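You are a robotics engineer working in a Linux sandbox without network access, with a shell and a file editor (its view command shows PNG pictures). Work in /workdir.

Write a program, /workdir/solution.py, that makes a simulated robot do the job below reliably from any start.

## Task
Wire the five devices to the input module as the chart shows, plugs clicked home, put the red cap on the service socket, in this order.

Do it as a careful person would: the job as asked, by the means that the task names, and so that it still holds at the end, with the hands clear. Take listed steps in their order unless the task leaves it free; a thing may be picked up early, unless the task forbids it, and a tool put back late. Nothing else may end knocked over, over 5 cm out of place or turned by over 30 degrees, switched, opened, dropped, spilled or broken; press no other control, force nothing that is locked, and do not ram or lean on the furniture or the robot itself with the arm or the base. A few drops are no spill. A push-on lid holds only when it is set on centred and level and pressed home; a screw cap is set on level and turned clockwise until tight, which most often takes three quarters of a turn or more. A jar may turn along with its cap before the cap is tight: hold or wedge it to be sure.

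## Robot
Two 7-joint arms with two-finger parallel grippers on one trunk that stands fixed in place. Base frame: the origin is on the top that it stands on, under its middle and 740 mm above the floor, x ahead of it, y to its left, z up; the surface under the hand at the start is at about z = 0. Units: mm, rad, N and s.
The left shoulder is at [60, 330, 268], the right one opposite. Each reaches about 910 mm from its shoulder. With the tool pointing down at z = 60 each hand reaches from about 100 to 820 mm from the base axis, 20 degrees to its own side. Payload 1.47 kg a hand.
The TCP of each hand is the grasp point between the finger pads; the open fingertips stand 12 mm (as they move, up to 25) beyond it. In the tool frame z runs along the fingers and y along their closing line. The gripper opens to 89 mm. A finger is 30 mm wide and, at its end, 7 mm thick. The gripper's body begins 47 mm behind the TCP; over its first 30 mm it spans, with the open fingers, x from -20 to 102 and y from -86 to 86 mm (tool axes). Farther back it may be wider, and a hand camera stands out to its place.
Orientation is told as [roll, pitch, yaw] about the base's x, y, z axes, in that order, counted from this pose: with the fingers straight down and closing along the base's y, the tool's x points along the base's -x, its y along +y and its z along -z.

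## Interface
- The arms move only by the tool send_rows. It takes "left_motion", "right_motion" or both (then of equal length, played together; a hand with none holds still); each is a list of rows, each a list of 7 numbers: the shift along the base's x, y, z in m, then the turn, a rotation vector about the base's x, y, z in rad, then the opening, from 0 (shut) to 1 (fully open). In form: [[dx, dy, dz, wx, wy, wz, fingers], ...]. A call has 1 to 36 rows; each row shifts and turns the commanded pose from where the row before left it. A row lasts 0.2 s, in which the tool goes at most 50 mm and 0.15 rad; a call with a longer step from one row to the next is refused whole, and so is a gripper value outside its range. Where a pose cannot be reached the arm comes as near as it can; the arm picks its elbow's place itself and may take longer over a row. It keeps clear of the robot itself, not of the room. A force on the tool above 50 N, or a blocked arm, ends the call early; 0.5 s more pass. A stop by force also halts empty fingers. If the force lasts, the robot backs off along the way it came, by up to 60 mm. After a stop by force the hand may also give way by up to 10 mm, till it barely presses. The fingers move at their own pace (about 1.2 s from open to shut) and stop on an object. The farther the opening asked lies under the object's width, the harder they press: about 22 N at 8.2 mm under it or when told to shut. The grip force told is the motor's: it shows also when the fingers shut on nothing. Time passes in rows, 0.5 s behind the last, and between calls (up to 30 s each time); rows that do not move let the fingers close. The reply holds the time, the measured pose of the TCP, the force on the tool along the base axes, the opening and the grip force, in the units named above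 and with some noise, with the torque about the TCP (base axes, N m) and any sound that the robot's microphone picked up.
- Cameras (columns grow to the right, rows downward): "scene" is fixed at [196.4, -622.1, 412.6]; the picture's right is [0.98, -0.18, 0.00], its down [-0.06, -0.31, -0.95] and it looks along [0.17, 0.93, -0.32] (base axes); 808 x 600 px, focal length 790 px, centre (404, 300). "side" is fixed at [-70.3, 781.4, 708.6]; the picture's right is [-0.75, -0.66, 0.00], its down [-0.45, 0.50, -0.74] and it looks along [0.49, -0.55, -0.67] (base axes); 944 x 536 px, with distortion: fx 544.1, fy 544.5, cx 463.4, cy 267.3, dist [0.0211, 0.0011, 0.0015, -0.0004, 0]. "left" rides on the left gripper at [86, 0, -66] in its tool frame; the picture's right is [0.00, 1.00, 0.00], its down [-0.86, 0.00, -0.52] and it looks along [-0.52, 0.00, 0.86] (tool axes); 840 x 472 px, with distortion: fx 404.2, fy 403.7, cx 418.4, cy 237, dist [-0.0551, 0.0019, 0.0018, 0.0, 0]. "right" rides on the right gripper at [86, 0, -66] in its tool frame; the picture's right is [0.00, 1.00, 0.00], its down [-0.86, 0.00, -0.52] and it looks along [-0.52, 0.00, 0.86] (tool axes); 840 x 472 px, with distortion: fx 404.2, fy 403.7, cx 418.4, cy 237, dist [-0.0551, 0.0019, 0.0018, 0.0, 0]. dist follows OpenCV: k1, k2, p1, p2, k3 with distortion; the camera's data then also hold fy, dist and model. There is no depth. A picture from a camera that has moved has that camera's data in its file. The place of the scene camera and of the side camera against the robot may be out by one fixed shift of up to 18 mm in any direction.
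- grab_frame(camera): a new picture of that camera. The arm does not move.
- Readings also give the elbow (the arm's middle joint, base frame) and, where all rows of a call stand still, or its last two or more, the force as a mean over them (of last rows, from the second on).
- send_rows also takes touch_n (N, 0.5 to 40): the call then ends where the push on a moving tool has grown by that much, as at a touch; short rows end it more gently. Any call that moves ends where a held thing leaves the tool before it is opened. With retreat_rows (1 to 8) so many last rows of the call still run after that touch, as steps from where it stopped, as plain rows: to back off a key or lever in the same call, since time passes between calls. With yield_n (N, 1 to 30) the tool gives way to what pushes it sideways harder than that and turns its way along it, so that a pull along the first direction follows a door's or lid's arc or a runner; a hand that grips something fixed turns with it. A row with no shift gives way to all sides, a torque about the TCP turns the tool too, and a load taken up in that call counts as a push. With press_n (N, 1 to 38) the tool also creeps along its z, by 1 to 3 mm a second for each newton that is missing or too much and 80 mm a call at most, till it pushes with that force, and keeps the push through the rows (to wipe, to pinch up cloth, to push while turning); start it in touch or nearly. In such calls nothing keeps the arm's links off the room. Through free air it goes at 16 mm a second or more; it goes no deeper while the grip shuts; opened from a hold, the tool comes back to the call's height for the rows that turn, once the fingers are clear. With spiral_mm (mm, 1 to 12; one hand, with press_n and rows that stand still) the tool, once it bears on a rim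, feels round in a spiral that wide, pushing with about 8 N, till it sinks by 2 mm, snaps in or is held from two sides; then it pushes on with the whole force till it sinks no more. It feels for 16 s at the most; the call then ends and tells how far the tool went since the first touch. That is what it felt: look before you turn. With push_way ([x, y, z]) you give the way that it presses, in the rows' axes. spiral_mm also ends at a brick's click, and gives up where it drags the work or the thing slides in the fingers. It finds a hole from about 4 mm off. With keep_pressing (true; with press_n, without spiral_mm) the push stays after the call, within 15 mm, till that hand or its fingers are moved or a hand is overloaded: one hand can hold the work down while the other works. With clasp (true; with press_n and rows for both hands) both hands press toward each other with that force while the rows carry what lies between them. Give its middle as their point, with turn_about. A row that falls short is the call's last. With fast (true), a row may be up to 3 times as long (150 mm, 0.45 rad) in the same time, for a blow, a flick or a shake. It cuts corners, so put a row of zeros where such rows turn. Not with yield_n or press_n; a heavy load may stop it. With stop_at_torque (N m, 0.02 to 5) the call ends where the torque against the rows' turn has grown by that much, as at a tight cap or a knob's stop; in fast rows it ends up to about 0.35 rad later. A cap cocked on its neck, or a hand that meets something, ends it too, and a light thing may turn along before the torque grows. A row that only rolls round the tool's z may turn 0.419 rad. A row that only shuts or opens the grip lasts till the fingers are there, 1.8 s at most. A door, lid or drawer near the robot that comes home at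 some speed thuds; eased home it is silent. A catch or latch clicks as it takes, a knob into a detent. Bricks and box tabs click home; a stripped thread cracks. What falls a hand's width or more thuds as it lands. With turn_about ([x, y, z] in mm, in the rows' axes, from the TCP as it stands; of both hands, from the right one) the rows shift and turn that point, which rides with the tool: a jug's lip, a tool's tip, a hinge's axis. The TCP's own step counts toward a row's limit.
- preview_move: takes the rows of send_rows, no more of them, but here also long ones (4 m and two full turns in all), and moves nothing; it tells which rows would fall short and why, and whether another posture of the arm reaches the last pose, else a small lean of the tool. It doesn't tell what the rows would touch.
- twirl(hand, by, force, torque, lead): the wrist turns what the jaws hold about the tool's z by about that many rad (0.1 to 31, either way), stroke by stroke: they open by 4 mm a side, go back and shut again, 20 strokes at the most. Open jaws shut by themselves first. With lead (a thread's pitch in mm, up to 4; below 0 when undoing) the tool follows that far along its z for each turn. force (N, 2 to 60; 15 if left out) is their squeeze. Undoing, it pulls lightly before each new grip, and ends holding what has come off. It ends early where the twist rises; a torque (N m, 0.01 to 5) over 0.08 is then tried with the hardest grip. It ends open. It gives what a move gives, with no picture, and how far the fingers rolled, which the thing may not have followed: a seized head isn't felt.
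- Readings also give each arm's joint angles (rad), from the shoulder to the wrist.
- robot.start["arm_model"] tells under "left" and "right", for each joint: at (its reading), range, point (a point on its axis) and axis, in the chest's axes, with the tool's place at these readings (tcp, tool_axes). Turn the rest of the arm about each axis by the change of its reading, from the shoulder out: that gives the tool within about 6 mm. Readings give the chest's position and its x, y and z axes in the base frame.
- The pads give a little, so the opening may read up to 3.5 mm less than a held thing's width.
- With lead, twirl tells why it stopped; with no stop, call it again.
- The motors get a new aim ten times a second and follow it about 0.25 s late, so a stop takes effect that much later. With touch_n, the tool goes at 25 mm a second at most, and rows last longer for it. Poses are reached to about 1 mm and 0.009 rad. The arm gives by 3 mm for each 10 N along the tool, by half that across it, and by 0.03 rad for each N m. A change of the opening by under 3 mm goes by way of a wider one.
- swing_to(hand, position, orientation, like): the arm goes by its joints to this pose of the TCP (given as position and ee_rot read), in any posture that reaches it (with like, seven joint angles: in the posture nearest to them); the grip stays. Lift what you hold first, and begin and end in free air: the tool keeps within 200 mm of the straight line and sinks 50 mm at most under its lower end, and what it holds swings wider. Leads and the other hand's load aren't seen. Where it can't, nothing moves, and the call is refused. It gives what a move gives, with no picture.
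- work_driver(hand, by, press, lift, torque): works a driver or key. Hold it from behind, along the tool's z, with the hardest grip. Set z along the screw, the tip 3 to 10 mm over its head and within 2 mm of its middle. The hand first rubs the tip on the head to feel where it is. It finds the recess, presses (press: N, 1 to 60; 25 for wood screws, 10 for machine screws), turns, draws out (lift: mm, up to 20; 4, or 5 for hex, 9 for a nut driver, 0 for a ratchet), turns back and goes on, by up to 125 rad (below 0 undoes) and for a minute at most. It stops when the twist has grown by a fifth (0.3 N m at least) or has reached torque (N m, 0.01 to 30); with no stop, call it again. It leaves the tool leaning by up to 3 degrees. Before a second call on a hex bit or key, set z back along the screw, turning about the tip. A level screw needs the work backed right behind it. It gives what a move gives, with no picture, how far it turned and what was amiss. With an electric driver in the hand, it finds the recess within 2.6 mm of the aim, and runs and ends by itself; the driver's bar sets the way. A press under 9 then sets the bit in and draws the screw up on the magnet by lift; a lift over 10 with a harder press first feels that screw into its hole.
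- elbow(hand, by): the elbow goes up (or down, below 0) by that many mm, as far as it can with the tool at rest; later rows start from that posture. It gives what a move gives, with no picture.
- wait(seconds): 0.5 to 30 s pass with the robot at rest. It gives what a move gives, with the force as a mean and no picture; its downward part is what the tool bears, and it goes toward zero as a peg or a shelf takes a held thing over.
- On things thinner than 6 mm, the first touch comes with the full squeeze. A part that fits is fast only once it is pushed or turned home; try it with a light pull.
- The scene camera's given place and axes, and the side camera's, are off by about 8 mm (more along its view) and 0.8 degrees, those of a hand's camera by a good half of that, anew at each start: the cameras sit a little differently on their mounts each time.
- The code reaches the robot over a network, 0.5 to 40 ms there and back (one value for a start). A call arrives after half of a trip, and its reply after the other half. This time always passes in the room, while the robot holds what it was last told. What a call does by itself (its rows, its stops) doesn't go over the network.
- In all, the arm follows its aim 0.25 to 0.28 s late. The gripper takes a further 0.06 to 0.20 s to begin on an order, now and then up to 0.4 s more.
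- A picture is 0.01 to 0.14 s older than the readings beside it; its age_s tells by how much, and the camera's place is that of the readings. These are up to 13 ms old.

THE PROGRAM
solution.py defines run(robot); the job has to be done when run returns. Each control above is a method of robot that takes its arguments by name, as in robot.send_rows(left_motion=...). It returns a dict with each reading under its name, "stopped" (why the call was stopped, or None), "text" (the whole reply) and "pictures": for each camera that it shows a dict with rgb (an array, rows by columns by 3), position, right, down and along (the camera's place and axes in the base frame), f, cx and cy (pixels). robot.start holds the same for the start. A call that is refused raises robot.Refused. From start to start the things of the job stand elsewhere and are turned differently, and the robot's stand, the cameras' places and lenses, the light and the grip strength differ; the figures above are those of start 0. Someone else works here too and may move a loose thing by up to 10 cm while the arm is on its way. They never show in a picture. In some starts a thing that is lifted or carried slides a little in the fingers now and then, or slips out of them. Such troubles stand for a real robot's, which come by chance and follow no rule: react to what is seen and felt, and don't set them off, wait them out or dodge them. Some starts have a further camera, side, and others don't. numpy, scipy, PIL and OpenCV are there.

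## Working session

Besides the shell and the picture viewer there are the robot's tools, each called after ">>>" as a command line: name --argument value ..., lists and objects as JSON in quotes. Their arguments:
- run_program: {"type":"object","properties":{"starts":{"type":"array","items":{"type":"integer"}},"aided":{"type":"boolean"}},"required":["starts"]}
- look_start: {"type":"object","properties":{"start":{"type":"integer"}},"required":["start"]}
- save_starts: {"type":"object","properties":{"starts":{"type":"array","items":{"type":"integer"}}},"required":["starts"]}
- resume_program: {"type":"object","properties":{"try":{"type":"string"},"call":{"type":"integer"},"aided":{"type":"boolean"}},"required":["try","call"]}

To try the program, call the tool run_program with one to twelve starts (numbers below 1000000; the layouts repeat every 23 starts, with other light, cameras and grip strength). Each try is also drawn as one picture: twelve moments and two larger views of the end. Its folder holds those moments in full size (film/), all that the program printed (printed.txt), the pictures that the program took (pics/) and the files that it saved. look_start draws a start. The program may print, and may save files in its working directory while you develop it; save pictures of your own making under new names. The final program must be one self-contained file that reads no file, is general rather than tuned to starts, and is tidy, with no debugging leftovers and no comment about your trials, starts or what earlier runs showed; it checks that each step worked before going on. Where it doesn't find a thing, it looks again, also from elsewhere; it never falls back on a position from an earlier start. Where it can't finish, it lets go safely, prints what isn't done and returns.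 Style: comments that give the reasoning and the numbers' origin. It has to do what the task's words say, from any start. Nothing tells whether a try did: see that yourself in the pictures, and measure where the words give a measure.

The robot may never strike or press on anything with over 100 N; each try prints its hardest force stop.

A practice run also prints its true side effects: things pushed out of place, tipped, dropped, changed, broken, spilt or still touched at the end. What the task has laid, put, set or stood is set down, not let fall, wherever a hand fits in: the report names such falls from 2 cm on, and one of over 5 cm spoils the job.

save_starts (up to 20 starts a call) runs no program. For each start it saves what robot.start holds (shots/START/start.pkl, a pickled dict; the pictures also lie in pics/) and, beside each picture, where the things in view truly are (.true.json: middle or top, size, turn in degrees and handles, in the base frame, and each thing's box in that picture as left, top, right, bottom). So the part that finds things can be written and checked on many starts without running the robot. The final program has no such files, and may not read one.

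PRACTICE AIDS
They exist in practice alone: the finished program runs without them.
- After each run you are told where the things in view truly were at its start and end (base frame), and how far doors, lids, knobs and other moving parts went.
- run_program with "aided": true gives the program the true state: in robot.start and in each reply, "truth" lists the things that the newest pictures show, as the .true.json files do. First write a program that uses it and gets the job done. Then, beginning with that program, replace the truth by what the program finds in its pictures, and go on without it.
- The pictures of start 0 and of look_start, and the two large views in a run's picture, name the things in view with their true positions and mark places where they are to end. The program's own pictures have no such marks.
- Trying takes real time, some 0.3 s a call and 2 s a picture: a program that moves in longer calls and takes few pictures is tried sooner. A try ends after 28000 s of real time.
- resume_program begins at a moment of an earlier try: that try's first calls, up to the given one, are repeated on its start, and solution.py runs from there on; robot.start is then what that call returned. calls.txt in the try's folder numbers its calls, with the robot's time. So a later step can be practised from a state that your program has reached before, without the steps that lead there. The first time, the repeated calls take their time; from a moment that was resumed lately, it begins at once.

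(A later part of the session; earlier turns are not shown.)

View /tmp/endB.png

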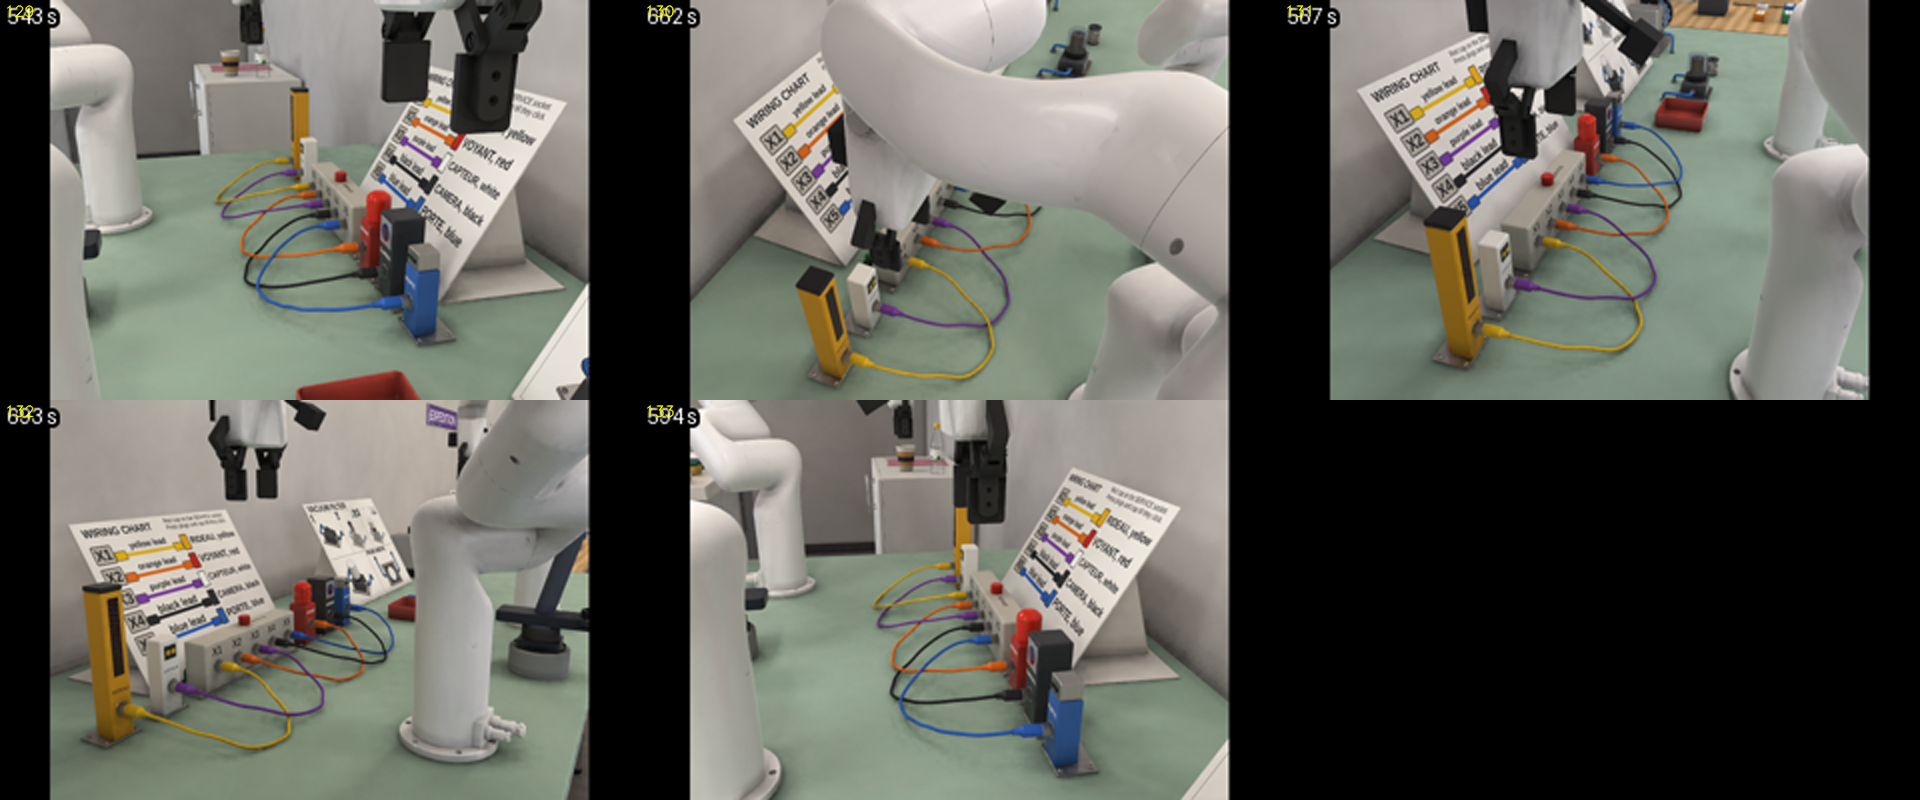

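```bash
cd /workdir && sed -n 1010,1500p solution.py
```

```text
        self.calibration[6:9] += self.to_base @ row[0]
        self.calibration[9] += row[1]
        view.place(self.calibration)
        sightings = [sight_sockets(view, 12)]
        self.calibration, error = adjust(self.calibration, sightings)
        middle = self.side * np.clip(self.own_side(self.side * 40), -30, 190) - self.calibration[7]
        for x, aside, z, *angles in ((-115, -60, 115, 30, 25, 0), (-115, 60, 115, 30, -25, 0),
                                     (-85, 25, 90, 22, 0, 0), (-80, -25, TRAVEL_Z, -10, 0, 12 * self.side)):
            pose = aim(x, middle + aside, z, *angles)
            if self.reaches(pose):
                with contextlib.suppress(OutOfReach):
                    self.move(pose)
                sightings.append(sight_sockets(self.look(), 12 if len(sightings) < 3 else 6))
                self.calibration, error = adjust(self.calibration, sightings)
        if sum(len(points) for _, points, _ in sightings) < 15 or error > 0.8:
            raise Trouble(f"the {self.name} camera could not be calibrated")


# ---------------------------------------------------------------- grasps and the room they need

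OPEN_GAP = 25.0  # 5 mm of play on either side of a plug
HOVER = 52.0  # lifted by this, the fingertips are above all cables
NEAR_COVER = 70.0  # a lead that crosses farther behind a plug leaves it slack enough to pass over

# Boxes are pairs of their lowest and highest corner. These are the housings and their feet.
HOUSING_BOXES = np.array([((-ahead, y - half - aside, -50), (HOUSING_DEPTH, y + half + aside, height))
                          for y, half, top in HOUSINGS for ahead, aside, height in ((0, 0, top), FOOT_MARGIN)], float)
# In the tool's frame, as the side camera shows them: the gripper's body, its motor and its camera.
BODY_BOXES = np.array([((-25, -50, -130), (25, 50, -47)), ((-56, -25, -130), (-25, 25, -78)),
                       ((25, -35, -105), (102, 35, -64))], float)


def finger_boxes(gap):
    """The tips, the pads and two pairs of links in the tool's frame, each pair with what lies between."""
    tip = fingertip_reach(gap)
    return np.array([((-15, -gap / 2 - thick, tip - far), (15, gap / 2 + thick, tip - near))
                     for thick, near, far in ((7, 0, 12), (11, 12, 33), (24, 36, 55), (41, 60, 80))])


def box_points(xs, ys, zs, spacing):
    """Points that fill a box, its corners among them."""
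    return box_corners(*(np.linspace(a, b, int(abs(b - a) / spacing) + 2) for a, b in (xs, ys, zs)))


@functools.cache
def gripper_points(gap):
    return np.concatenate([box_points(*box.T, 9) for box in finger_boxes(gap)]
                          + [box_points(*box.T, 20) for box in BODY_BOXES])


def distances(points, boxes):
    """From each point to the nearest box; below zero inside one."""
    beyond = np.maximum(boxes[:, 0] - points[:, None], points[:, None] - boxes[:, 1])
    return (np.linalg.norm(np.maximum(beyond, 0), axis=2) + np.minimum(beyond.max(2), 0)).min(1)


def housing_room(pose, gap, lifts=(0, 25, HOVER)):
    """The least distance from the gripper, also when lifted by so much, to the housings."""
    points = np.concatenate([pose.tcp + lift * UP + gripper_points(gap) @ pose.axes.T for lift in lifts])
    return distances(points[points[:, 0] > -25], HOUSING_BOXES).min(initial=20)


def beads(plugs):
    """Middles and radii of balls that together fill these plugs."""
    places = np.arange(TAIL - 4, NOSE, 4)
    radii = np.interp(places, (TAIL - 4, TAIL, NECK, SHOULDER + 2, NUT_FRONT - 4, NUT_FRONT + 2),
                      (CABLE_R, TAIL_R, NECK_R, BODY_R, NUT_R, NOSE_R))
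    return np.reshape([plug.at(places[:, None]) for plug in plugs], (-1, 3)), np.tile(radii, len(plugs))


def plug_room(pose, gap, plugs, lifts=(0, 10, 20, 30, 40)):
    """The least distance from the gripper, also when lifted by so much, to these plugs."""
    middles, radii = beads(plugs)
    boxes = np.concatenate([finger_boxes(gap), BODY_BOXES])
    return min((distances((middles - pose.tcp - lift * UP) @ pose.axes, boxes) - radii).min(initial=20)
               for lift in lifts)


def tip_height(pose):
    return (pose.tcp + box_corners(*finger_boxes(2 * NUT_R)[0].T) @ pose.axes.T)[:, 2].min()


def holding(grip, place, roll=0):
    """The pose that brings a plug, held at grip in the tool's frame, to this place."""
    across = unit(np.cross(grip.axis, UP))
    in_tool = np.array([grip.axis, across, np.cross(grip.axis, across)])
    axes = turn(UP, place.heading) @ turn(LEFT, -place.pitch) @ turn(AHEAD, roll) @ in_tool
    return Pose(place.centre - axes @ grip.centre, axes)


def plugging_pose(grip, socket, wired):
    """(pose, roll, room) with the plug home. The hand rolls round the plug to pass a tall device."""
    others = [seated(other) for other in wired - {socket}]
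    options = []
    for roll in (0, -15, -30, -38, 15, 30):
        pose = holding(grip, seated(socket), roll)
        options.append((pose, roll, min(housing_room(pose, OPEN_GAP, (0, 25)), plug_room(pose, OPEN_GAP, others))))
        if options[-1][2] > 4:
            break
    return max(options, key=lambda option: option[2] - 0.02 * abs(option[1]))


@dataclass
class Grasp:
    pose: Pose
    gap: float
    cost: float
    grip: Plug = None  # the plug in the tool's frame
    pluggable: bool = False  # else the plug can only be laid down better
    pull: np.ndarray = None  # the shift that draws the plug clear


# Where along a plug the pads may take it, and the cost. The best is the front of the body, with
# the pads 8 mm short of the nut's front, so that they do not meet the housing.
GRASP_PLACES = {-6: 0, -10: 0.4, -3: 0.4, -14: 1.2, 8: 0.5, 18: 2}


def over_thing(point, tilt, heading, depth, floor=0):
    """The pose with the fingertips so far beyond this point, or as near to that as they stay above the floor."""
    pose = aim(*point, tilt, heading)
    pose = pose.moved((depth - fingertip_reach(2 * NUT_R)) * pose.axes[:, 2])
    return pose.moved(min(tip_height(pose) - floor, 0) / -pose.axes[2, 2] * pose.axes[:, 2])


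def shoulder_tilts(point):
    """Tilted with its wrist ahead, the hand reaches what lies too near its own shoulder."""
    return [-12, -25] if point[0] < -130 else []


def crowding(pose, gap, wired, loose):
    """The cost of fingers that meet a wired plug or a loose one."""
    return (14 * ramp(plug_room(pose, gap, [seated(socket) for socket in wired]), 4, -3)
            + 10 * ramp(plug_room(pose, gap, loose), 3, -3))


def plug_grasps(plug, lead, wired, loose, views):
    """Ways to take this plug from among the other things. The views, if any, show the cables."""
    # A plug is drawn back before it is lifted if its nose is in a socket or under something.
    caught = plug.centre[2] > 25 or plug.at(NOSE)[0] > -8 or plug.hooked
    grasps, pull = [], caught * (2 * UP - 28 * plug.axis * (1, 1, 0))
    for flip, s, gap in itertools.product((0, 180), GRASP_PLACES, (OPEN_GAP, 20.0)):
        heading, pitch = (plug.heading + flip + 180) % 360 - 180, plug.pitch * (-1 if flip else 1)
        if abs(heading) > 115:
            continue
        # A tilt of 10 degrees to the plug keeps the gripper's back off the devices when plugging.
        for tilt in [pitch + 10, pitch + 3, pitch + 17, 24] + [10] * int(abs(pitch) > 10) + shoulder_tilts(plug.centre):
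            pose = over_thing(plug.at(s), tilt, heading, 7.5)
            if not -26 < tilt < 33 or housing_room(pose, gap) < 1.5:
                continue
            cost = (GRASP_PLACES[s] + 0.1 * abs(tilt - pitch - 10) + 0.7 * (gap < OPEN_GAP) + 2 * bool(flip)
                    + crowding(pose, gap, wired, loose) + cable_cost(pose, gap, views, lead, wired))
            grasps.append(Grasp(pose, gap, cost, pose.to_tool(plug), s < 0 < tilt - pitch < 25 and not flip, pull))
    return grasps


def cable_grasps(plug, lead, wired, loose, views):
    """Ways to draw a plug out backward, by its cable, from under or among other leads."""
    gap, others, grasps = 16.0, set(CHART) - {lead}, []
    cover = max((run for run in plug.covers.values() if run < NEAR_COVER), default=TAIL)
    length = max(cover + NOSE - TAIL + 8, 55)
    anchors = [seated(socket).at(TAIL - 25) for socket in CHART[lead] if socket in wired]
    for k in range(3, 22, 2):
        point, way = plug.cable[k], plug.cable[k + 2] - plug.cable[k - 2]
        heading = np.degrees(np.arctan2(way[1], way[0]))
        if point[2] > 24 or showing(views, lead, plug.cable[None, k - 2:k + 3]).mean() < 0.6:
            continue
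        for tilt in [0, 12] + shoulder_tilts(point - length * AHEAD):
            pose = over_thing(point, tilt, (heading + 90) % 180 - 90, 40)
            if housing_room(pose, gap) < 3 or (tilt < 0 and point[0] > -110):
                continue
            # The pads close on all that is between them, and they have to be behind the cover.
            cost = (0.1 * k + 0.06 * abs(tilt) + 6 * (k * TRACE_STEP < cover + 22) + crowding(pose, gap, wired, loose)
                    + cable_cost(pose, gap, views, lead, wired, between=25))
            for veer in (0, -30, 30, -60, 60):
                pull = length * pointing(heading + veer, 0)
                swept = point + np.linspace(0.3, 1, 12)[:, None, None] * pull + np.arange(6.0, 42, 3)[:, None] * UP
                ploughing = clutter(views, others, swept).max() + crowding(pose.moved(pull), gap, wired, loose) / 4
                slack = [CABLE_LENGTH - k * TRACE_STEP - np.linalg.norm(point + pull - anchor) for anchor in anchors]
                if pull[0] < 0 and min(slack, default=np.inf) > 60:
                    grasps.append(Grasp(pose, gap, cost + abs(veer) / 40 + 2 * ploughing, pull=pull))
    return grasps


def cable_cost(pose, gap, views, lead, wired, between=1.5):
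    """About 3 for each other lead that the fingers would come down on, and so much for one between them."""
    if not views:
        return 0
    others = set(CHART) - {lead}
    # A cable that is bent down near its socket pries the plug loose, so it counts over again.
    tender = others & {LEAD_OF[socket] for socket in wired if np.linalg.norm(seated(socket).at(TAIL) - pose.tcp) < 110}
    tip, half, cost = fingertip_reach(gap), gap / 2, 0
    for weight, across in ((3, (half, half + 10)), (3, (-half - 10, -half)), (between, (-half, half))):
        sole = pose.tcp + box_points((-16, 16), across, (tip, tip), 2)[::2] @ pose.axes.T
        columns = sole[:, None] + np.arange(1.0, 48, 3)[:, None] * UP
        for leads in filter(None, (others, tender)):
            # A cable along the whole finger covers 32 x 4.4 mm, which is 35 of these columns.
            cost += weight * min(clutter(views, leads, columns).max(1).sum() / 35, 1.5)
    return cost


def is_hooked(plug, lead, views):
    """Whether another cable passes over the plug's front, so that lifting it would hook that cable."""
    front = plug.at(np.arange(2.0, NOSE + 16, 2)[:, None])
    columns = front[:, None] + np.arange(3.0, 42, 3)[:, None] * UP
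    aside = 11 * unit(np.cross(plug.axis, UP))  # clear of the plug's own nose, which is black
    return all(clutter(views, set(CHART) - {lead}, columns + side * aside).max() > 0.6 for side in (-1, 1))


def laid_at(grip, place):
    """The place, with the plug's nose raised if else the hand would lean toward the devices."""
    pitch = max(np.degrees(np.arcsin(-grip.axis[2])), 0)
    return Plug(place.centre - SHOULDER * np.sin(np.radians(pitch)) * UP, pointing(place.heading, pitch))


def carrying_way(grip, start, place, roll=0):
    """Poses that take a held plug over the wired cables, which are up to 48 mm high, to a place."""
    lane = lambda x, y, heading: Plug(np.array([min(x, LANE_X), y, 57.0]), pointing(heading, place.pitch))
    here = start.from_tool(grip)
    way = [start.moved((57 - here.centre[2]) * UP)]
    if here.centre[0] > LANE_X - 20:
        way.append(holding(grip, lane(LANE_X, here.centre[1], (here.heading + place.heading) / 2)))
    return way + [holding(grip, lane(*place.centre[:2], place.heading), roll), holding(grip, place, roll)]


# ---------------------------------------------------------------- ways to move the cap

CAP_GAP = 2 * CAP_R + 12
# A tilted hand reaches past a housing or near its own shoulder, and turns a fallen cap. Beyond
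# 32 degrees its camera would come down on the table.
CAP_TILTS = (0, 12, -12, 25, -25, 32, -35, -45)
# Where the cap can wait: beyond the last device, so that no wired cable hangs over it.
CAP_SPOTS = box_corners((-20, -50, -80, -110), SOCKET_Y["PORTE"] - np.array([75, 90, 110]), (CAP_HEIGHT / 2,))


def meets_neighbours(pose):
    """Whether the gripper, or the wrist, which is about 90 mm thick, would touch what stands beyond the row."""
    gripper = pose.tcp + gripper_points(CAP_GAP) @ pose.axes.T
    points = np.vstack([gripper, pose.tcp - np.linspace(130, WRIST_BEHIND, 4)[:, None] * pose.axes[:, 2]])
    room = np.r_[np.full(len(gripper), 2), np.full(4, 52)]
    x, y, z = points.T
    at_sign = (y < SIGN_FOOT[1] + room) & (x - SIGN_SLOPE * z > SIGN_FOOT[0] - room)
    return np.any(at_sign | (distances(points, NEIGHBOURS) < room))


def cap_grasp(cap, tilt, heading=0, back=0):
    """The pads about the cap. Their tips stay 5 mm high: above cables here, above the module in the end.

    A tilted pad comes low at one corner only, so that side takes the cap, unless the pads are to be
    set back by some length; for a cap on its side they come lower still.
    """
    point = cap.centre + (back or -5 * np.sign(tilt)) * aim(0, 0, 0, tilt, heading).axes[:, 0]
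    return over_thing(point, tilt, heading, 20, 1.5 if tilt and on_its_side(cap) else 5)


def cap_grasps(cap):
    if on_its_side(cap):
        headings = cap.heading + np.arange(-270, 271, 90)
        options = list(itertools.product(CAP_TILTS, headings[1::2]))
    else:
        headings = range(-90, 91, 15)
        options = [(tilt, heading) for tilt in CAP_TILTS if abs(tilt) < 30 for heading in headings]
    # A cap that has come to lie against something leaves room only for the pads' edges, or only at its ends.
    options += itertools.product((0, 10, 20), headings, (-9, 9))
    return [cap_grasp(cap, *option) for option in options if abs(option[1]) < 115]


def holding_cap(grip, centre):
    """The pose that brings the cap, held at grip in the tool's frame, upright to this place."""
    axes = Rotation.align_vectors([UP], [TOOL_DOWN @ grip.axis])[0].as_matrix() @ TOOL_DOWN
    return Pose(centre - axes @ grip.centre, axes)


def resting_cap(grip, spot, axes):
    """The pose with these axes in which the held cap just touches the table at this spot."""
    rise = np.clip((axes @ grip.axis)[2], -1, 1)
    height = CAP_R * np.sqrt(1 - rise ** 2) + CAP_HEIGHT / 2 * abs(rise)
    return Pose(np.array([*spot[:2], height]) - axes @ grip.centre, axes)


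def best_rest(grip, rests):
    """The best of these (cost, spot, tool axes) for the held cap. Leaning by up to 35 degrees, it comes to stand."""
    options = []
    for cost, spot, axes in rests:
        axis = axes @ grip.axis
        lean = np.degrees(np.arccos(np.clip(axis[2], -1, 1)))
        cost += np.interp(lean, (0, 20, 35, 45, 90, 125, 140), (0, 1, 4, 16, 13, 16, 40))
        # A cap on its side is best left where the hand has room to lean over its closed end.
        options.append((cost + 0.03 * (lean > 40) * (spot[0] - CAP_SPOTS[:, 0].mean()) * axis[0], spot, axes))
    return min(options, key=lambda option: option[0])


def cap_way(start, end):
    """Poses that take the cap along the lane, just above the cables, to 25 mm over its place."""
    low = 85.0
    first, last = (max(low, pose.tcp[2] + 25) for pose in (start, end))
    lane = lambda pose, z: aim(LANE_X, pose.tcp[1], z)
    return [start.at_height(first), lane(start, first), lane(start, low), lane(end, low), lane(end, last),
            end.at_height(last), end.moved(25 * UP)]
# ---------------------------------------------------------------- the job

PUSH_N = 20  # the latches take at 12 to 15 N


def backed_off(socket, gap):
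    """The plug lined up with its socket, the nose this far before the face."""
    return Plug(seated(socket).at(-NOSE_LENGTH - gap), AHEAD)


def is_in_mouth(plug, socket):
    """Whether the plug's nose is in this socket, home or not."""
    return np.linalg.norm(plug.at(NOSE - NOSE_LENGTH / 2) - socket_point(socket)) < 12


class Job:
    def __init__(self, robot):
        self.hands = {name: Hand(robot, name) for name in ("left", "right")}
        self.hand = self.hands["left"]  # the one at work; the other is parked
        self.failures = (Trouble, robot.Refused)
        self.loose = {lead: [] for lead in CHART}  # plugs as last seen
        self.wired = set()
        self.setbacks = dict.fromkeys(SOCKET_Y, 0)
        self.stagings = dict.fromkeys(SOCKET_Y, 0)
        self.misses = []  # poses in which a grasp came to nothing
        self.pressings = dict.fromkeys(SOCKET_Y, 0)
        self.cap = None
        self.cap_spots = []  # where it has been set down
        self.cap_offered = False  # whether it may have been left on the service socket
        self.cap_pressed = False
        self.capped = False

    # ------------------------------------------------------------ arms

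    def engage(self, name, posture, ys=()):
        """Put one arm to work in this posture. If it is to reach far across, the other gives way."""
        hand, other = self.hands[name], self.hands["right" if name == "left" else "left"]
        other.park()
        if any(hand.own_side(y) < -170 for y in ys) and other.posture == "inward":
            hand.park()
            other.take_posture("outward")
        hand.take_posture(posture)
        self.hand = hand

    def arm_choices(self, ys):
        """The (arm, posture) that may serve all these places, the likeliest first."""
        strains = {}
        for (name, hand), posture in itertools.product(self.hands.items(), POSTURES):
            low, high = POSTURES[posture][2]
            own = hand.own_side(np.array(ys))
            beyond = max(low - own.min(), own.max() - high, 0)
            if beyond < 230:
                change = 10 * (hand is not self.hand) + 25 * (posture != hand.posture)
                strains[name, posture] = beyond + change + 0.05 * abs(own.mean() - (low + high) / 2)
        return sorted(strains, key=strains.get)

    def engage_able(self, ys, ways, setbacks=0):
        """Engage an arm that reaches all poses of one of these ways, if any does. Setbacks give others a turn."""
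        choices = self.arm_choices(ys)
        for name, posture in choices[setbacks // 2:] + choices[:setbacks // 2]:
            if any(self.hands[name].fold(*way) >= LEAST_FOLD for way in ways):
                self.engage(name, posture, ys)
                if any(self.hand.reaches(*way) for way in ways):
                    return True
        return False

    def look_over(self, x, y):
        """A stereo pair from above this place, seen between the open fingers; its base runs across the cables."""
        return self.hand.look_down(x, (y - 35, y + 35), tilt=np.interp(x, (-70, -30), (-18, -10)))

    # ------------------------------------------------------------ what lies where

    def get_bearings(self):
        """Calibrate both hands and take stock, each on its own half of the bench."""
        station = (430, 0, 0, 0)  # only where to start looking: about the middle of the arms' reach
        for hand in self.hands.values():
            hand.park()
        views = []
        for name in self.hands:
            self.engage(name, "inward")
            self.hand.calibrate(station)
            station = self.hand.calibration[6:10]
            views += self.scan_half()
        self.take_stock(views)

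    def scan_half(self, shift=0):
        ys = (10, 130, 250) if self.hand.side > 0 else (-110, -230, -350)
        low, high = POSTURES[self.hand.posture][2]
        own = np.clip(self.hand.own_side(np.array(ys) + shift), low, high + 40)
        return self.hand.look_down(-130, self.hand.side * own - self.hand.calibration[7], 235 + abs(shift), -28, gap=0)

    def survey(self, shift=0):
        """Look over the whole bench again."""
        views = []
        for name in sorted(self.hands, key=lambda name: name != self.hand.name):
            self.engage(name, "inward")
            views += self.scan_half(shift)
        self.take_stock(views)

    def take_stock(self, views):
        self.loose = {lead: [] for lead in CHART}
        self.update(views)
        self.cap = find_cap(views)

    def update(self, views, close=()):
        """Bring up to date what these pictures show: which plugs are home, and where the others are."""
        for socket in sorted(self.wired):
            out = seating(views, LEAD_OF[socket], socket)
            # A tug at its cable can ease a plug out by 2.5 mm without a sound. That shows only if the
            # socket is among those seen from close by, to about 0.4 mm.
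            allowed = 3 if socket not in close else 1.2 if self.pressings[socket] < 2 else 2
            if out is not None and out > allowed:
                print(f"The plug in {socket} is not quite home.")
                self.wired.remove(socket)
        for lead, sockets in CHART.items():
            homes = [seated(socket) for socket in sockets if socket in self.wired]
            if len(homes) == 2:
                self.loose[lead] = []
                continue
            seen = [plug for plug in find_plugs(views, lead) if plug.score > 0.45 and plug.centre[0] < -8
                    and all(np.linalg.norm(plug.centre - home.centre) > 20 for home in homes)]
            for plug in seen[:2 - len(homes)]:
                plug.cable = trace_cable(views, lead, plug)
                plug.covers = find_covers(views, lead, plug)
                plug.hooked = is_hooked(plug, lead, views)
            unseen = [plug for plug in self.loose[lead]
                      if sum(view.shows_well(plug.centre, 25) for view in views) < 2
                      and all(np.linalg.norm(plug.centre - other.centre) > 40 for other in seen)]
            self.loose[lead] = (seen + unseen)[:2 - len(homes)]

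    def assignment(self):
        """The plug for each socket, such that no lead crosses itself; None if a plug is missing."""
        plugs = {socket: seated(socket) for socket in self.wired}
        for lead, sockets in CHART.items():
            free = sorted(set(sockets) - self.wired, key=SOCKET_Y.get)
            if len(self.loose[lead]) < len(free):
                return None
            plugs.update(zip(free, sorted(self.loose[lead], key=lambda plug: plug.at(-50)[1])))
        return plugs

    def choose_move(self, favourite=None):
        """(socket, plug, STAGED or WIRED) of the best next move."""
        for shift in (0, 40, -40, None):
            plugs = self.assignment()
            if plugs:
                break
            if shift is None:
                raise Trouble("a plug is nowhere to be seen")
            self.survey(shift)
        costs = plan_moves(plugs, self.wired)
        for socket, goal in costs:
            costs[socket, goal] += (0.002 * abs(plugs[socket].centre[1] - self.hand.pose.tcp[1])
                                    + 2.5 * self.setbacks[socket] - 1.5 * (socket == favourite)
                                    + 6 * self.stagings[socket] * (goal == STAGED))
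        socket, goal = min(costs, key=costs.get)
        return socket, plugs[socket], goal

    def courses(self):
        plugs = self.assignment()
        return {lead: lead_course(*(plugs[socket] for socket in pair)) for lead, pair in CHART.items()}

    def loose_things(self, but):
        """All loose plugs but one, and the cap."""
        things = [plug for plugs in self.loose.values() for plug in plugs] + [self.cap]
        return [thing for thing in things if thing is not None and thing is not but]

    def check_wiring(self):
        """Look at every socket from close by; plugs that are not home count as loose again."""
        before = set(self.wired)
        for y in sorted((245, 0, -270), key=lambda y: abs(y - self.hand.pose.tcp[1])):
            close = [socket for socket in self.wired if abs(SOCKET_Y[socket] - y) <= 100]
            if close:
                self.engage(*self.arm_choices((y,))[0])
                self.update(self.hand.look_down(-75, (y - 45, y + 45), tilt=0), close)
        pops = [place for hand in self.hands.values() for place in hand.pops]
        for hand in self.hands.values():
            hand.pops.clear()
        if len(pops) > len(before - self.wired):
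            # A plug can lose its latch without coming out: those near the sound are pressed again.
            for socket in sorted(self.wired):
                if any(abs(SOCKET_Y[socket] - place[1]) < 110 for place in pops):
                    self.wired.remove(socket)
                    self.loose[LEAD_OF[socket]].append(seated(socket))

    # ------------------------------------------------------------ taking and leaving things

    def take(self, pose, width, what):
        """Come down from above on a thing of this width and shut the fingers on it, and on nothing else."""
        hand = self.hand
        self.misses.append(pose)
        # The first move ends with the fingertips just over the thing; the short second one is truer,
        # and slow, as the tips may meet the table.
        for height, step in ((17, 8), (0, 2)):
```

```bash
cd /workdir && sed -n 1500,1971p solution.py
```

```text
        for height, step in ((17, 8), (0, 2)):
            goal = pose.moved(height * UP)
            hand.move(goal.at_height(hand.pose.tcp[2]), goal, step=step, settle=0, touch_n=4)
            if hand.pose.tcp[2] > goal.tcp[2] + 6:
                raise Trouble(f"something is in the fingers' way to {what}")
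        if hand.reply["stopped"]:  # the tips swing out by 0.5 mm as they shut, and would jam on the table
            hand.move(hand.pose.moved(0.8 * UP), settle=0)
        hand.width = width
        hand.move(gap=0, settle=1)
        if not hand.holds():
            raise Trouble(f"the fingers missed {what}")
        self.misses.pop()

    def put_down(self, pose):
        """Lower the held thing till it, or the fingertips, all but touch the table, and let go."""
        pose = pose.moved((1 + max(-tip_height(pose), 0)) * UP)
        self.hand.move(pose.moved(14 * UP), step=20, settle=0)
        self.hand.move(pose, step=2.5, settle=0, touch_n=4)
        self.let_go()

    def let_go(self):
        hand = self.hand
        # A thing may have slipped up between the fingers' links; it has to come out down here as well.
        hand.move(gap=max(float(hand.reading("opening")), hand.width) + 10, settle=1)
        out = hand.pose.moved(-35 * hand.pose.axes[:, 2])
        hand.move(out, out.moved(30 * UP - 10 * AHEAD), step=25, settle=0)
        # A cable that runs aslant between half-open pads wedges there and would be taken along.
        gaps = [gap for gap in (FULL_GAP, 50.0) if housing_room(hand.pose, gap) > 8]
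        if gaps:
            hand.move(gap=gaps[0], settle=1)

    def push_home(self, way):
        """Push along the way, feeling round in a spiral if stopped at the mouth. True if it clicks."""
        if not self.hand.holds():
            raise Trouble("what the fingers held has slipped")
        try:
            self.hand.move(press_n=PUSH_N, spiral_mm=5, push_way=(self.hand.to_base @ way).tolist())
        except Trouble:
            # The jolt at the end of the way may trip the force stop although all is well.
            if not heard(self.hand.reply, "snap") and not self.hand.holds():
                raise
        return heard(self.hand.reply, "snap") > 0

    def recover(self):
        """After a setback: set down what is held, before the sockets, and get clear."""
        hand = self.hand
        here = hand.pose
        if hand.gap == 0 and hand.reading("opening") > 2:
            if here.tcp[2] > 45:
                back = here.moved(min(LANE_X - here.tcp[0], 0) * AHEAD)
                heading = np.degrees(np.arctan2(-here.axes[1, 0], -here.axes[0, 0]))
                level = aim(*back.tcp, 10 * (hand.reading("opening") < NUT_R + CAP_R), heading)
                hand.move(back, level, step=20, settle=0)
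                self.put_down(level.at_height(0))
            else:
                self.let_go()
        elif here.tcp[2] < TRAVEL_Z - 10:
            hand.move(here.moved(-10 * here.axes[:, 2]), here.at_height(TRAVEL_Z), step=25, settle=0)

    # ------------------------------------------------------------ moving one plug

    def free_place(self, socket, plug, y):
        """A spot near the lane, at about this y, where the plug can be laid down and taken up again."""
        others = [(course, [end in self.wired for end in CHART[lead]])
                  for lead, course in self.courses().items() if lead != LEAD_OF[socket]]
        things = beads(self.loose_things(plug))[0]

        def cost(place):
            # Let go, a plug swings round by up to 40 degrees and rolls, as its cable relaxes.
            swung = [Plug(place.centre, pointing(heading, 0)) for heading in (-35, 0, 35)]
            nearest = np.linalg.norm(place.at(ALONG_PLUG)[:, None] - things, axis=2).min(initial=100)
            return (sum(finger_cost(lying, *other) for lying in swung for other in others) / 3
                    + 8 * ramp(nearest, 45, 15) + 0.03 * np.linalg.norm(place.centre[:2] - (LANE_X, y)))

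        return min((Plug(np.array([x, y + aside, NUT_R]), AHEAD) for x in (-80, -105, -130)
                    for aside in range(-60, 61, 15)), key=cost)

    def destinations(self, socket, plug, goal):
        """Where the plug might be taken, the wanted place first, then ever humbler ones."""
        if goal == WIRED:
            yield seated(socket)
        for share in (1, 0.5, 0):
            place = self.free_place(socket, plug, plug.centre[1] + share * (SOCKET_Y[socket] - plug.centre[1]))
            yield place
        yield Plug(place.centre, pointing(plug.heading - np.clip(plug.heading, -70, 70), 0))

    def ranked(self, find_grasps, socket, plug, views):
        grasps = find_grasps(plug, LEAD_OF[socket], self.wired, self.loose_things(plug), views)
        for grasp in grasps:
            grasp.cost += 4 * sum(np.linalg.norm(grasp.pose.tcp - miss.tcp) < 10 for miss in self.misses)
        return sorted(grasps, key=lambda grasp: grasp.cost)

    def suitable(self, grasps, socket, place):
        """(grasp, poses to go through) of the best grasps that can serve this place, one for each tilt."""
        plugging, options = is_in_mouth(place, socket), []
        for grasp in grasps:
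            # Laying the plug down first, with the best grasp, costs about 3.
            if grasp.cost > grasps[0].cost + (3 if plugging else 7):
                break
            if any(np.allclose(grasp.pose.axes, other.pose.axes) for other, _ in options):
                continue
            _, roll, room = plugging_pose(grasp.grip, socket, self.wired) if plugging else (None, 0, np.inf)
            if room > 3 and (grasp.pluggable or not plugging):
                clear, end = grasp.pose.moved(grasp.pull), place if plugging else laid_at(grasp.grip, place)
                way = carrying_way(grasp.grip, clear, end, roll)
                options.append((grasp, [grasp.pose.at_height(TRAVEL_Z), grasp.pose, clear, *way]))
        return options

    def bring_arm(self, socket, plug, goal):
        """Engage an arm that can make this move, or else one that can look at the plug."""
        grasps, setbacks = self.ranked(plug_grasps, socket, plug, []), self.setbacks[socket]
        if self.needs_only_a_press(socket, plug):
            ways = [[grasp.pose.at_height(TRAVEL_Z), grasp.pose] for grasp in grasps if grasp.pluggable]
            if self.engage_able((plug.centre[1],), ways[:8], setbacks):
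                return
        for place in self.destinations(socket, plug, goal):
            ways = [way for _, way in self.suitable(grasps, socket, place)]
            if self.engage_able((plug.centre[1], place.centre[1]), ways, setbacks):
                return
        choices = self.arm_choices((plug.centre[1],))
        self.engage(*choices[setbacks % len(choices)], (plug.centre[1],))

    def move_a_plug(self):
        socket, plug, goal = self.choose_move()
        try:
            # What the look from above shows may change the plan.
            for _ in range(4):
                self.bring_arm(socket, plug, goal)
                views, looked_at = self.look_over(*plug.centre[:2]), (self.hand, plug)
                self.update(views)
                socket, plug, goal = self.choose_move(socket)
                if self.hand is looked_at[0] and np.linalg.norm(plug.centre - looked_at[1].centre) < 45:
                    break
            else:
                raise Trouble("the plugs keep changing their places")
            if self.needs_only_a_press(socket, plug):
                self.press_again(socket, plug, views)
            else:
                self.carry_out(socket, plug, goal, views)
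        except self.failures:
            self.setbacks[socket] += 1
            raise

    def needs_only_a_press(self, socket, plug):
        """Whether the plug is all but home. One that is farther out, or stays out, is plugged in anew."""
        return is_in_mouth(plug, socket) and plug.at(NUT_FRONT)[0] > -3.5 and self.pressings[socket] < 2

    def press_again(self, socket, plug, views):
        """Push on such a plug. If it was latched all along it does not click, so the next look decides."""
        hand, lead = self.hand, LEAD_OF[socket]
        self.pressings[socket] += 1
        grasp = next((grasp for grasp in self.ranked(plug_grasps, socket, plug, views)
                      if grasp.pluggable and hand.reaches(grasp.pose.at_height(TRAVEL_Z), grasp.pose)), None)
        if not grasp:
            raise Trouble(f"no way to press on the plug in {socket}")
        self.pick(lead, plug, grasp, views)
        self.loose[lead] = [other for other in self.loose[lead] if other is not plug]
        # A latched plug is as stiff as a wall, so the push builds up slowly; the arm gives by some 12 mm.
        hand.move(hand.pose.moved((NOSE_LENGTH + 14) * AHEAD), step=0.8, settle=0, touch_n=PUSH_N)
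        self.leave_home(socket)

    def draw_out(self, socket, plug, views, worth):
        """Draw the plug out backward by its cable, if that costs less than it is worth. True if done."""
        hand, lead = self.hand, LEAD_OF[socket]
        worth += 3 * (self.setbacks[socket] // 2) - 2.5 - 2 * self.stagings[socket]
        if worth < 0 or plug.cable is None or is_in_mouth(plug, socket):
            return False
        for grasp in self.ranked(cable_grasps, socket, plug, views):
            if grasp.cost > worth:
                break
            if hand.reaches(grasp.pose.at_height(TRAVEL_Z), grasp.pose, grasp.pose.moved(grasp.pull)):
                hand.travel(grasp.pose.moved(HOVER * UP), gap=grasp.gap)
                self.take(grasp.pose, 2 * CABLE_R, f"the {lead} cable")
                self.stagings[socket] += 1
                # A pull of 5 N means that the plug is caught or the cable taut, and pops nothing yet.
                start = hand.pose
                with contextlib.suppress(OutOfReach):
                    hand.move(start.moved(grasp.pull / 5 + 10 * UP), start.moved(grasp.pull + 10 * UP),
                              step=8, settle=0, touch_n=5)
                plug.centre = plug.centre + (hand.pose.tcp - start.tcp) * (1, 1, 0)
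                plug.cable, plug.covers, plug.hooked = None, {}, False
                self.put_down(hand.pose.at_height(start.tcp[2]))
                self.slip_free()
                return True
        return False

    def slip_free(self):
        """A cable that the fingers have pushed aside may cling to them: give way to it till it drops off."""
        hand = self.hand
        for _ in range(4):
            hand.move()
            pull = hand.force * (1, 1, 0)
            eased = hand.pose.moved(20 * unit(pull + 1e-6))
            if np.linalg.norm(pull) < 2 or housing_room(eased, hand.gap) < 10:
                return
            hand.move(eased, step=10, settle=0)

    def carry_out(self, socket, plug, goal, views):
        hand, lead = self.hand, LEAD_OF[socket]
        grasps = self.ranked(plug_grasps, socket, plug, views)
        for place in self.destinations(socket, plug, goal):
            grasp = next((grasp for grasp, way in self.suitable(grasps, socket, place) if hand.reaches(*way)), None)
            if grasp:
                break
        path, courses = carry_path(plug, place), self.courses()
        # A lead over the plug's body would be taken along; one just behind it twists if the plug passes over it.
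        tangles = any(run < 0 or run < NEAR_COVER and len(crossings(path, courses[other]))
                      for other, run in plug.covers.items())
        if self.draw_out(socket, plug, views, (grasp or grasps[0]).cost + 7 * tangles if grasps else 30):
            return
        if not grasp:
            raise Trouble(f"no way to take the plug for {socket}")
        refuge = self.free_place(socket, plug, SOCKET_Y[socket])
        grip = self.pick(lead, plug, grasp, views)
        self.loose[lead] = [other for other in self.loose[lead] if other is not plug]
        try:
            if grasp.pull.any():
                hand.move(hand.pose.moved(grasp.pull), step=10, settle=0)
            if not is_in_mouth(place, socket):
                return self.lay_down(socket, grip, place)
            if self.plug_in(socket, grip):
                return self.leave_home(socket)
            self.lay_down(socket, grip, refuge)
        except self.failures:
            self.loose[lead].append(Plug(np.array([LANE_X, hand.pose.tcp[1], NUT_R]), AHEAD))
            raise
        raise Trouble(f"the plug does not go into {socket}")

    def leave_home(self, socket):
        self.let_go()
        self.wired.add(socket)

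    def lay_down(self, socket, grip, place):
        *way, end = carrying_way(grip, self.hand.pose, laid_at(grip, place))
        self.hand.move(*way, step=25, settle=0)
        self.put_down(end)
        self.loose[LEAD_OF[socket]].append(place)
        self.stagings[socket] += 1

    def pick(self, lead, plug, grasp, views):
        """Take hold of the plug after a last look, as it may have been moved; return it in the tool's frame."""
        hand = self.hand
        hand.travel(grasp.pose.moved(HOVER * UP), gap=grasp.gap)
        view = hand.look()
        now = fit_plug([view, *views], lead, plug, (1, 1, 1, 2, 2))
        if view.shows(now.centre) and edge_match(view, lead, now.centre[None], now.axis[None], 1.5)[0] < 0.3:
            raise Trouble(f"the {lead} plug is no longer where it was")
        self.take(grasp.pose.moved((now.centre - plug.centre) * (1, 1, 0)), 2 * NUT_R, f"the {lead} plug")
        return hand.between_pads(now)

    def plug_in(self, socket, grip):
        """Carry the held plug to its socket and push it home. True if it has clicked."""
        hand, lead = self.hand, LEAD_OF[socket]
        _, roll, _ = plugging_pose(grip, socket, self.wired)
        hand.move(*carrying_way(grip, hand.pose, backed_off(socket, 22), roll), step=25)
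        for _ in range(2):
            # The plug may have slid or pitched between the pads, so it is measured before each push.
            held = fit_held_plug(hand.look(), lead, hand.pose.from_tool(grip))
            grip = hand.pose.to_tool(held)
            home, _, room = plugging_pose(grip, socket, self.wired)
            if held.score < 0.5 or room < 0 or abs(held.pitch) > 25:
                break
            # The mouth takes a nose that is a little high more readily than one that is low.
            hand.move(*(home.moved(0.7 * UP - (NOSE_LENGTH + gap) * AHEAD) for gap in (14, 5)), step=8)
            if hand.force[0] < -3:  # held back before it is there: a cable is caught
                break
            if self.push_home(AHEAD):
                return True
            hand.move(hand.pose.moved(-12 * AHEAD), home.moved(-(NOSE_LENGTH + 22) * AHEAD), step=8)
        return False

    # ------------------------------------------------------------ the cap

    def cap_is_in_the_way(self):
        """Whether wired cables will come to hang over the cap."""
        return self.cap is not None and self.cap.centre[1] > SOCKET_Y["PORTE"] - 45

    def look_at_cap(self):
        """Find the cap anew from above where it was; return the pictures."""
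        place = self.cap.centre
        views = self.look_over(*place[:2])
        self.cap = cap = find_cap(views)
        if cap is None or np.linalg.norm(cap.centre[:2] - place[:2]) > 60:
            raise Trouble("the cap is no longer where it was")
        if on_its_side(cap):  # its ends show only in a slant view
            views += self.hand.look_down(-130, [cap.centre[1] - 150 * cap.axis[1] * np.sign(cap.axis[0])], tilt=0)
            self.cap = tell_ends(views, cap)
        return views

    def cap_cost(self, pose, views, between):
        """The risk to other things of open fingers in this pose; so much for a cable between them."""
        if housing_room(pose, CAP_GAP) < 4 or meets_neighbours(pose):
            return np.inf
        plugs = self.loose_things(self.cap) + [seated(socket) for socket in self.wired]
        repeats = sum(ramp(np.abs(pose.axes - miss.axes).max(), 0.7, 0) for miss in self.misses
                      if np.linalg.norm(pose.tcp - miss.tcp) < 15)
        awkward = 1 + pose.axes[0, 0] + np.linalg.norm(pose.axes[:2, 2])
        return (cable_cost(pose, CAP_GAP, views, None, self.wired, between)
                + 20 * ramp(plug_room(pose, CAP_GAP, plugs), 6, 0) + 4 * repeats + 2 * awkward)

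    def cap_rests(self, views):
        """(cost, spot, tool axes) of the ways to set the cap down; near and untried spots cost least."""
        rests = []
        for spot, tilt in itertools.product(CAP_SPOTS, CAP_TILTS):
            pose = cap_grasp(Plug(spot, UP), tilt)
            if self.hands["right"].fold(pose) > LEAST_FOLD + 5:
                tried = sum(np.array_equal(spot, other) for other in self.cap_spots)
                cost = self.cap_cost(pose, views, 15) + 0.04 * (CAP_SPOTS[0, 1] - spot[1]) + 3 * tried
                rests.append((cost, spot, pose.axes))
        return rests

    def cap_ways(self, views, rests=None):
        """Poses from above the cap to one of these rests, or else home: one way for each grasp, the best first."""
        options = []
        for pose in cap_grasps(self.cap):
            grip = pose.to_tool(self.cap)
            if rests:
                cost, spot, axes = best_rest(grip, rests)
                end = resting_cap(grip, spot, axes)
            elif grip.axis[2] < -0.99:  # only an upright hand puts an upright cap on
                cost, end = 0, holding_cap(grip, CAP_HOME)
            else:
                continue
            cost += self.cap_cost(pose, views, 1.5 if tip_height(pose) > 4 else 15) + 3 * (abs(grip.centre[0]) > 7)
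            options.append((cost, [pose.at_height(TRAVEL_Z), pose, *cap_way(pose, end), end, end.at_height(TRAVEL_Z)]))
        return [way for cost, way in sorted(options, key=lambda option: option[0]) if cost < np.inf]

    def move_cap(self, home=False):
        """Put the cap on if asked to and that can be done; else bring it, as upright as may be, to a better spot."""
        for shift in (0, 40, -40):
            if self.cap is None:
                self.survey(shift)
        if self.cap is None:
            raise Trouble("the cap is nowhere to be seen")
        y = self.cap.centre[1]
        if not (home and self.engage_able((y, CAP_HOME[1]), self.cap_ways([]))
                or self.engage_able((y, CAP_SPOTS[0, 1]), self.cap_ways([], self.cap_rests([])))):
            self.engage(*self.arm_choices((y,))[0], (y,))
        hand, views = self.hand, self.look_at_cap()
        rests = self.cap_rests(views)
        way_home = home and next((way for way in self.cap_ways(views) if hand.reaches(*way)), None)
        way = way_home or next((way for way in self.cap_ways(views, rests) if hand.reaches(*way)), None)
        if not way:
            raise Trouble("the cap is out of reach")
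        grip = self.pick_cap(way[1], views)
        self.cap = None
        if way_home and self.put_cap_on(grip):
            return
        self.cap_offered = False
        _, spot, axes = best_rest(grip, rests)
        pose = resting_cap(grip, spot, axes)
        hand.move(*cap_way(hand.pose, pose), step=25, settle=0)
        self.put_down(pose)
        left = pose.from_tool(grip)
        self.cap = Plug(spot, UP if left.pitch > 50 else pointing(left.heading, 0))
        self.cap_spots.append(spot)
        if way_home:
            raise Trouble("the cap does not go on")

    def pick_cap(self, pose, views):
        """Take hold of the cap after a last look, as it may have been moved; return it in the tool's frame."""
        hand = self.hand
        hand.travel(pose.moved(HOVER * UP), gap=CAP_GAP)
        view = hand.look()
        now = fit_cap([view, *views], self.cap)
        if cap_match(view, now.centre[None], now.axis[None], 1.5)[0] < 0.4:
            raise Trouble("the cap is no longer where it was")
        width = CAP_HEIGHT if by_its_ends(pose.to_tool(now)) else 2 * CAP_R
        self.take(pose.moved((now.centre - self.cap.centre) * (1, 1, 0)), width, "the cap")
        return hand.between_pads(now)

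    def put_cap_on(self, grip):
        """Carry the held cap to the service socket and push it home. False if it is still in the hand."""
        hand = self.hand
        hand.move(*cap_way(hand.pose, holding_cap(grip, CAP_HOME)), step=30)
        for _ in range(3):
            # Between the pads a thing slides downward rather than sideways.
            held = fit_cap([hand.look()], hand.pose.from_tool(grip), (0.02, 0, 0.004))
            grip = hand.pose.to_tool(held)
            # If a plug has popped out on the way, the wiring comes first again.
            if held.score < 0.5 or hand.pops:
                break
            home = holding_cap(grip, CAP_HOME)
            hand.move(home.moved((SERVICE_LENGTH + 5) * UP), step=8)
            self.cap_offered = True
            self.cap_pressed = self.push_home(-UP)
            # The cap may also slide up between the pads before its latch takes.
            if self.cap_pressed or hand.pose.tcp[2] < home.tcp[2] + 2:
                self.let_go()
                return True
            hand.move(hand.pose.moved(12 * UP), home.moved(25 * UP), step=8)
        return False

    def check_cap(self):
        """See whether the cap is on. Unless it has clicked and sits low, press it with the shut fingertips."""
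        looking = aim(-20, 0, 140, 20)
        touching = aim(*CAP_HOME).moved((CAP_HEIGHT / 2 + fingertip_reach(0)) * UP)
        above = [pose.at_height(TRAVEL_Z) for pose in (looking, touching)]
        if not self.engage_able((CAP_HOME[1],), [[looking, *above, touching]]):
            raise Trouble("the service socket is out of reach")
        hand = self.hand
        hand.travel(looking, gap=60)
        cap = fit_cap([hand.look()], Plug(CAP_HOME + 2 * UP, UP), (0.1, 0, 0))
        *aside, high = cap.centre - CAP_HOME
        if cap.score < 0.5 or np.hypot(*aside) > 4:
            self.cap_offered = False
            raise Trouble("the cap is not on the service socket")
        self.capped = self.cap_pressed and high < 2
        if not self.capped:
            hand.move(*above, touching.moved((high + 8) * UP), gap=0, step=20)
            hand.move(press_n=PUSH_N, settle=12)
            hand.move(above[1], step=20)
            pressed_before, self.cap_pressed = self.cap_pressed, True
            if pressed_before:
                raise Trouble("the cap was not all the way on")

    # ------------------------------------------------------------ all of it

    def heard_pops(self):
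        return any(hand.pops for hand in self.hands.values())

    def is_wired(self):
        return len(self.wired) == len(SOCKET_Y)

    def advance(self):
        """Take the next step of the job: all plugs first, then the cap."""
        if self.heard_pops():
            self.check_wiring()
        elif not self.is_wired():
            self.move_a_plug()
            if self.is_wired():
                self.check_wiring()
        elif self.cap_offered:
            self.check_cap()
        else:
            self.move_cap(home=True)

    def persist(self, step, done, setbacks):
        """Repeat a step until it is done or has gone wrong so many times."""
        for _ in range(60):
            if done() or setbacks == 0:
                break
            try:
                step()
            except self.failures as trouble:
                print(f"Setback: {trouble}.")
                setbacks -= 1
                for _ in range(3):
                    with contextlib.suppress(*self.failures):
                        self.recover()
                        break
        return done()

    def do(self):
        if not self.persist(self.get_bearings, lambda: any(self.loose.values()), 3):
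            return
        self.persist(self.move_cap, lambda: not self.cap_is_in_the_way(), 3)
        self.persist(self.advance, lambda: self.capped and self.is_wired() and not self.heard_pops(), 20)

    def finish(self):
        for hand in self.hands.values():
            with contextlib.suppress(*self.failures):
                hand.park()
        undone = [f"the {LEAD_OF[socket]} plug in {socket}" for socket in SOCKET_Y if socket not in self.wired]
        undone += ["the cap on the service socket"] * (not self.capped)
        print("Not done: " + ", ".join(undone) + "." if undone else "All ten plugs are home and the cap is on.")


def run(robot):
    job = Job(robot)
    job.do()
    job.finish()
```

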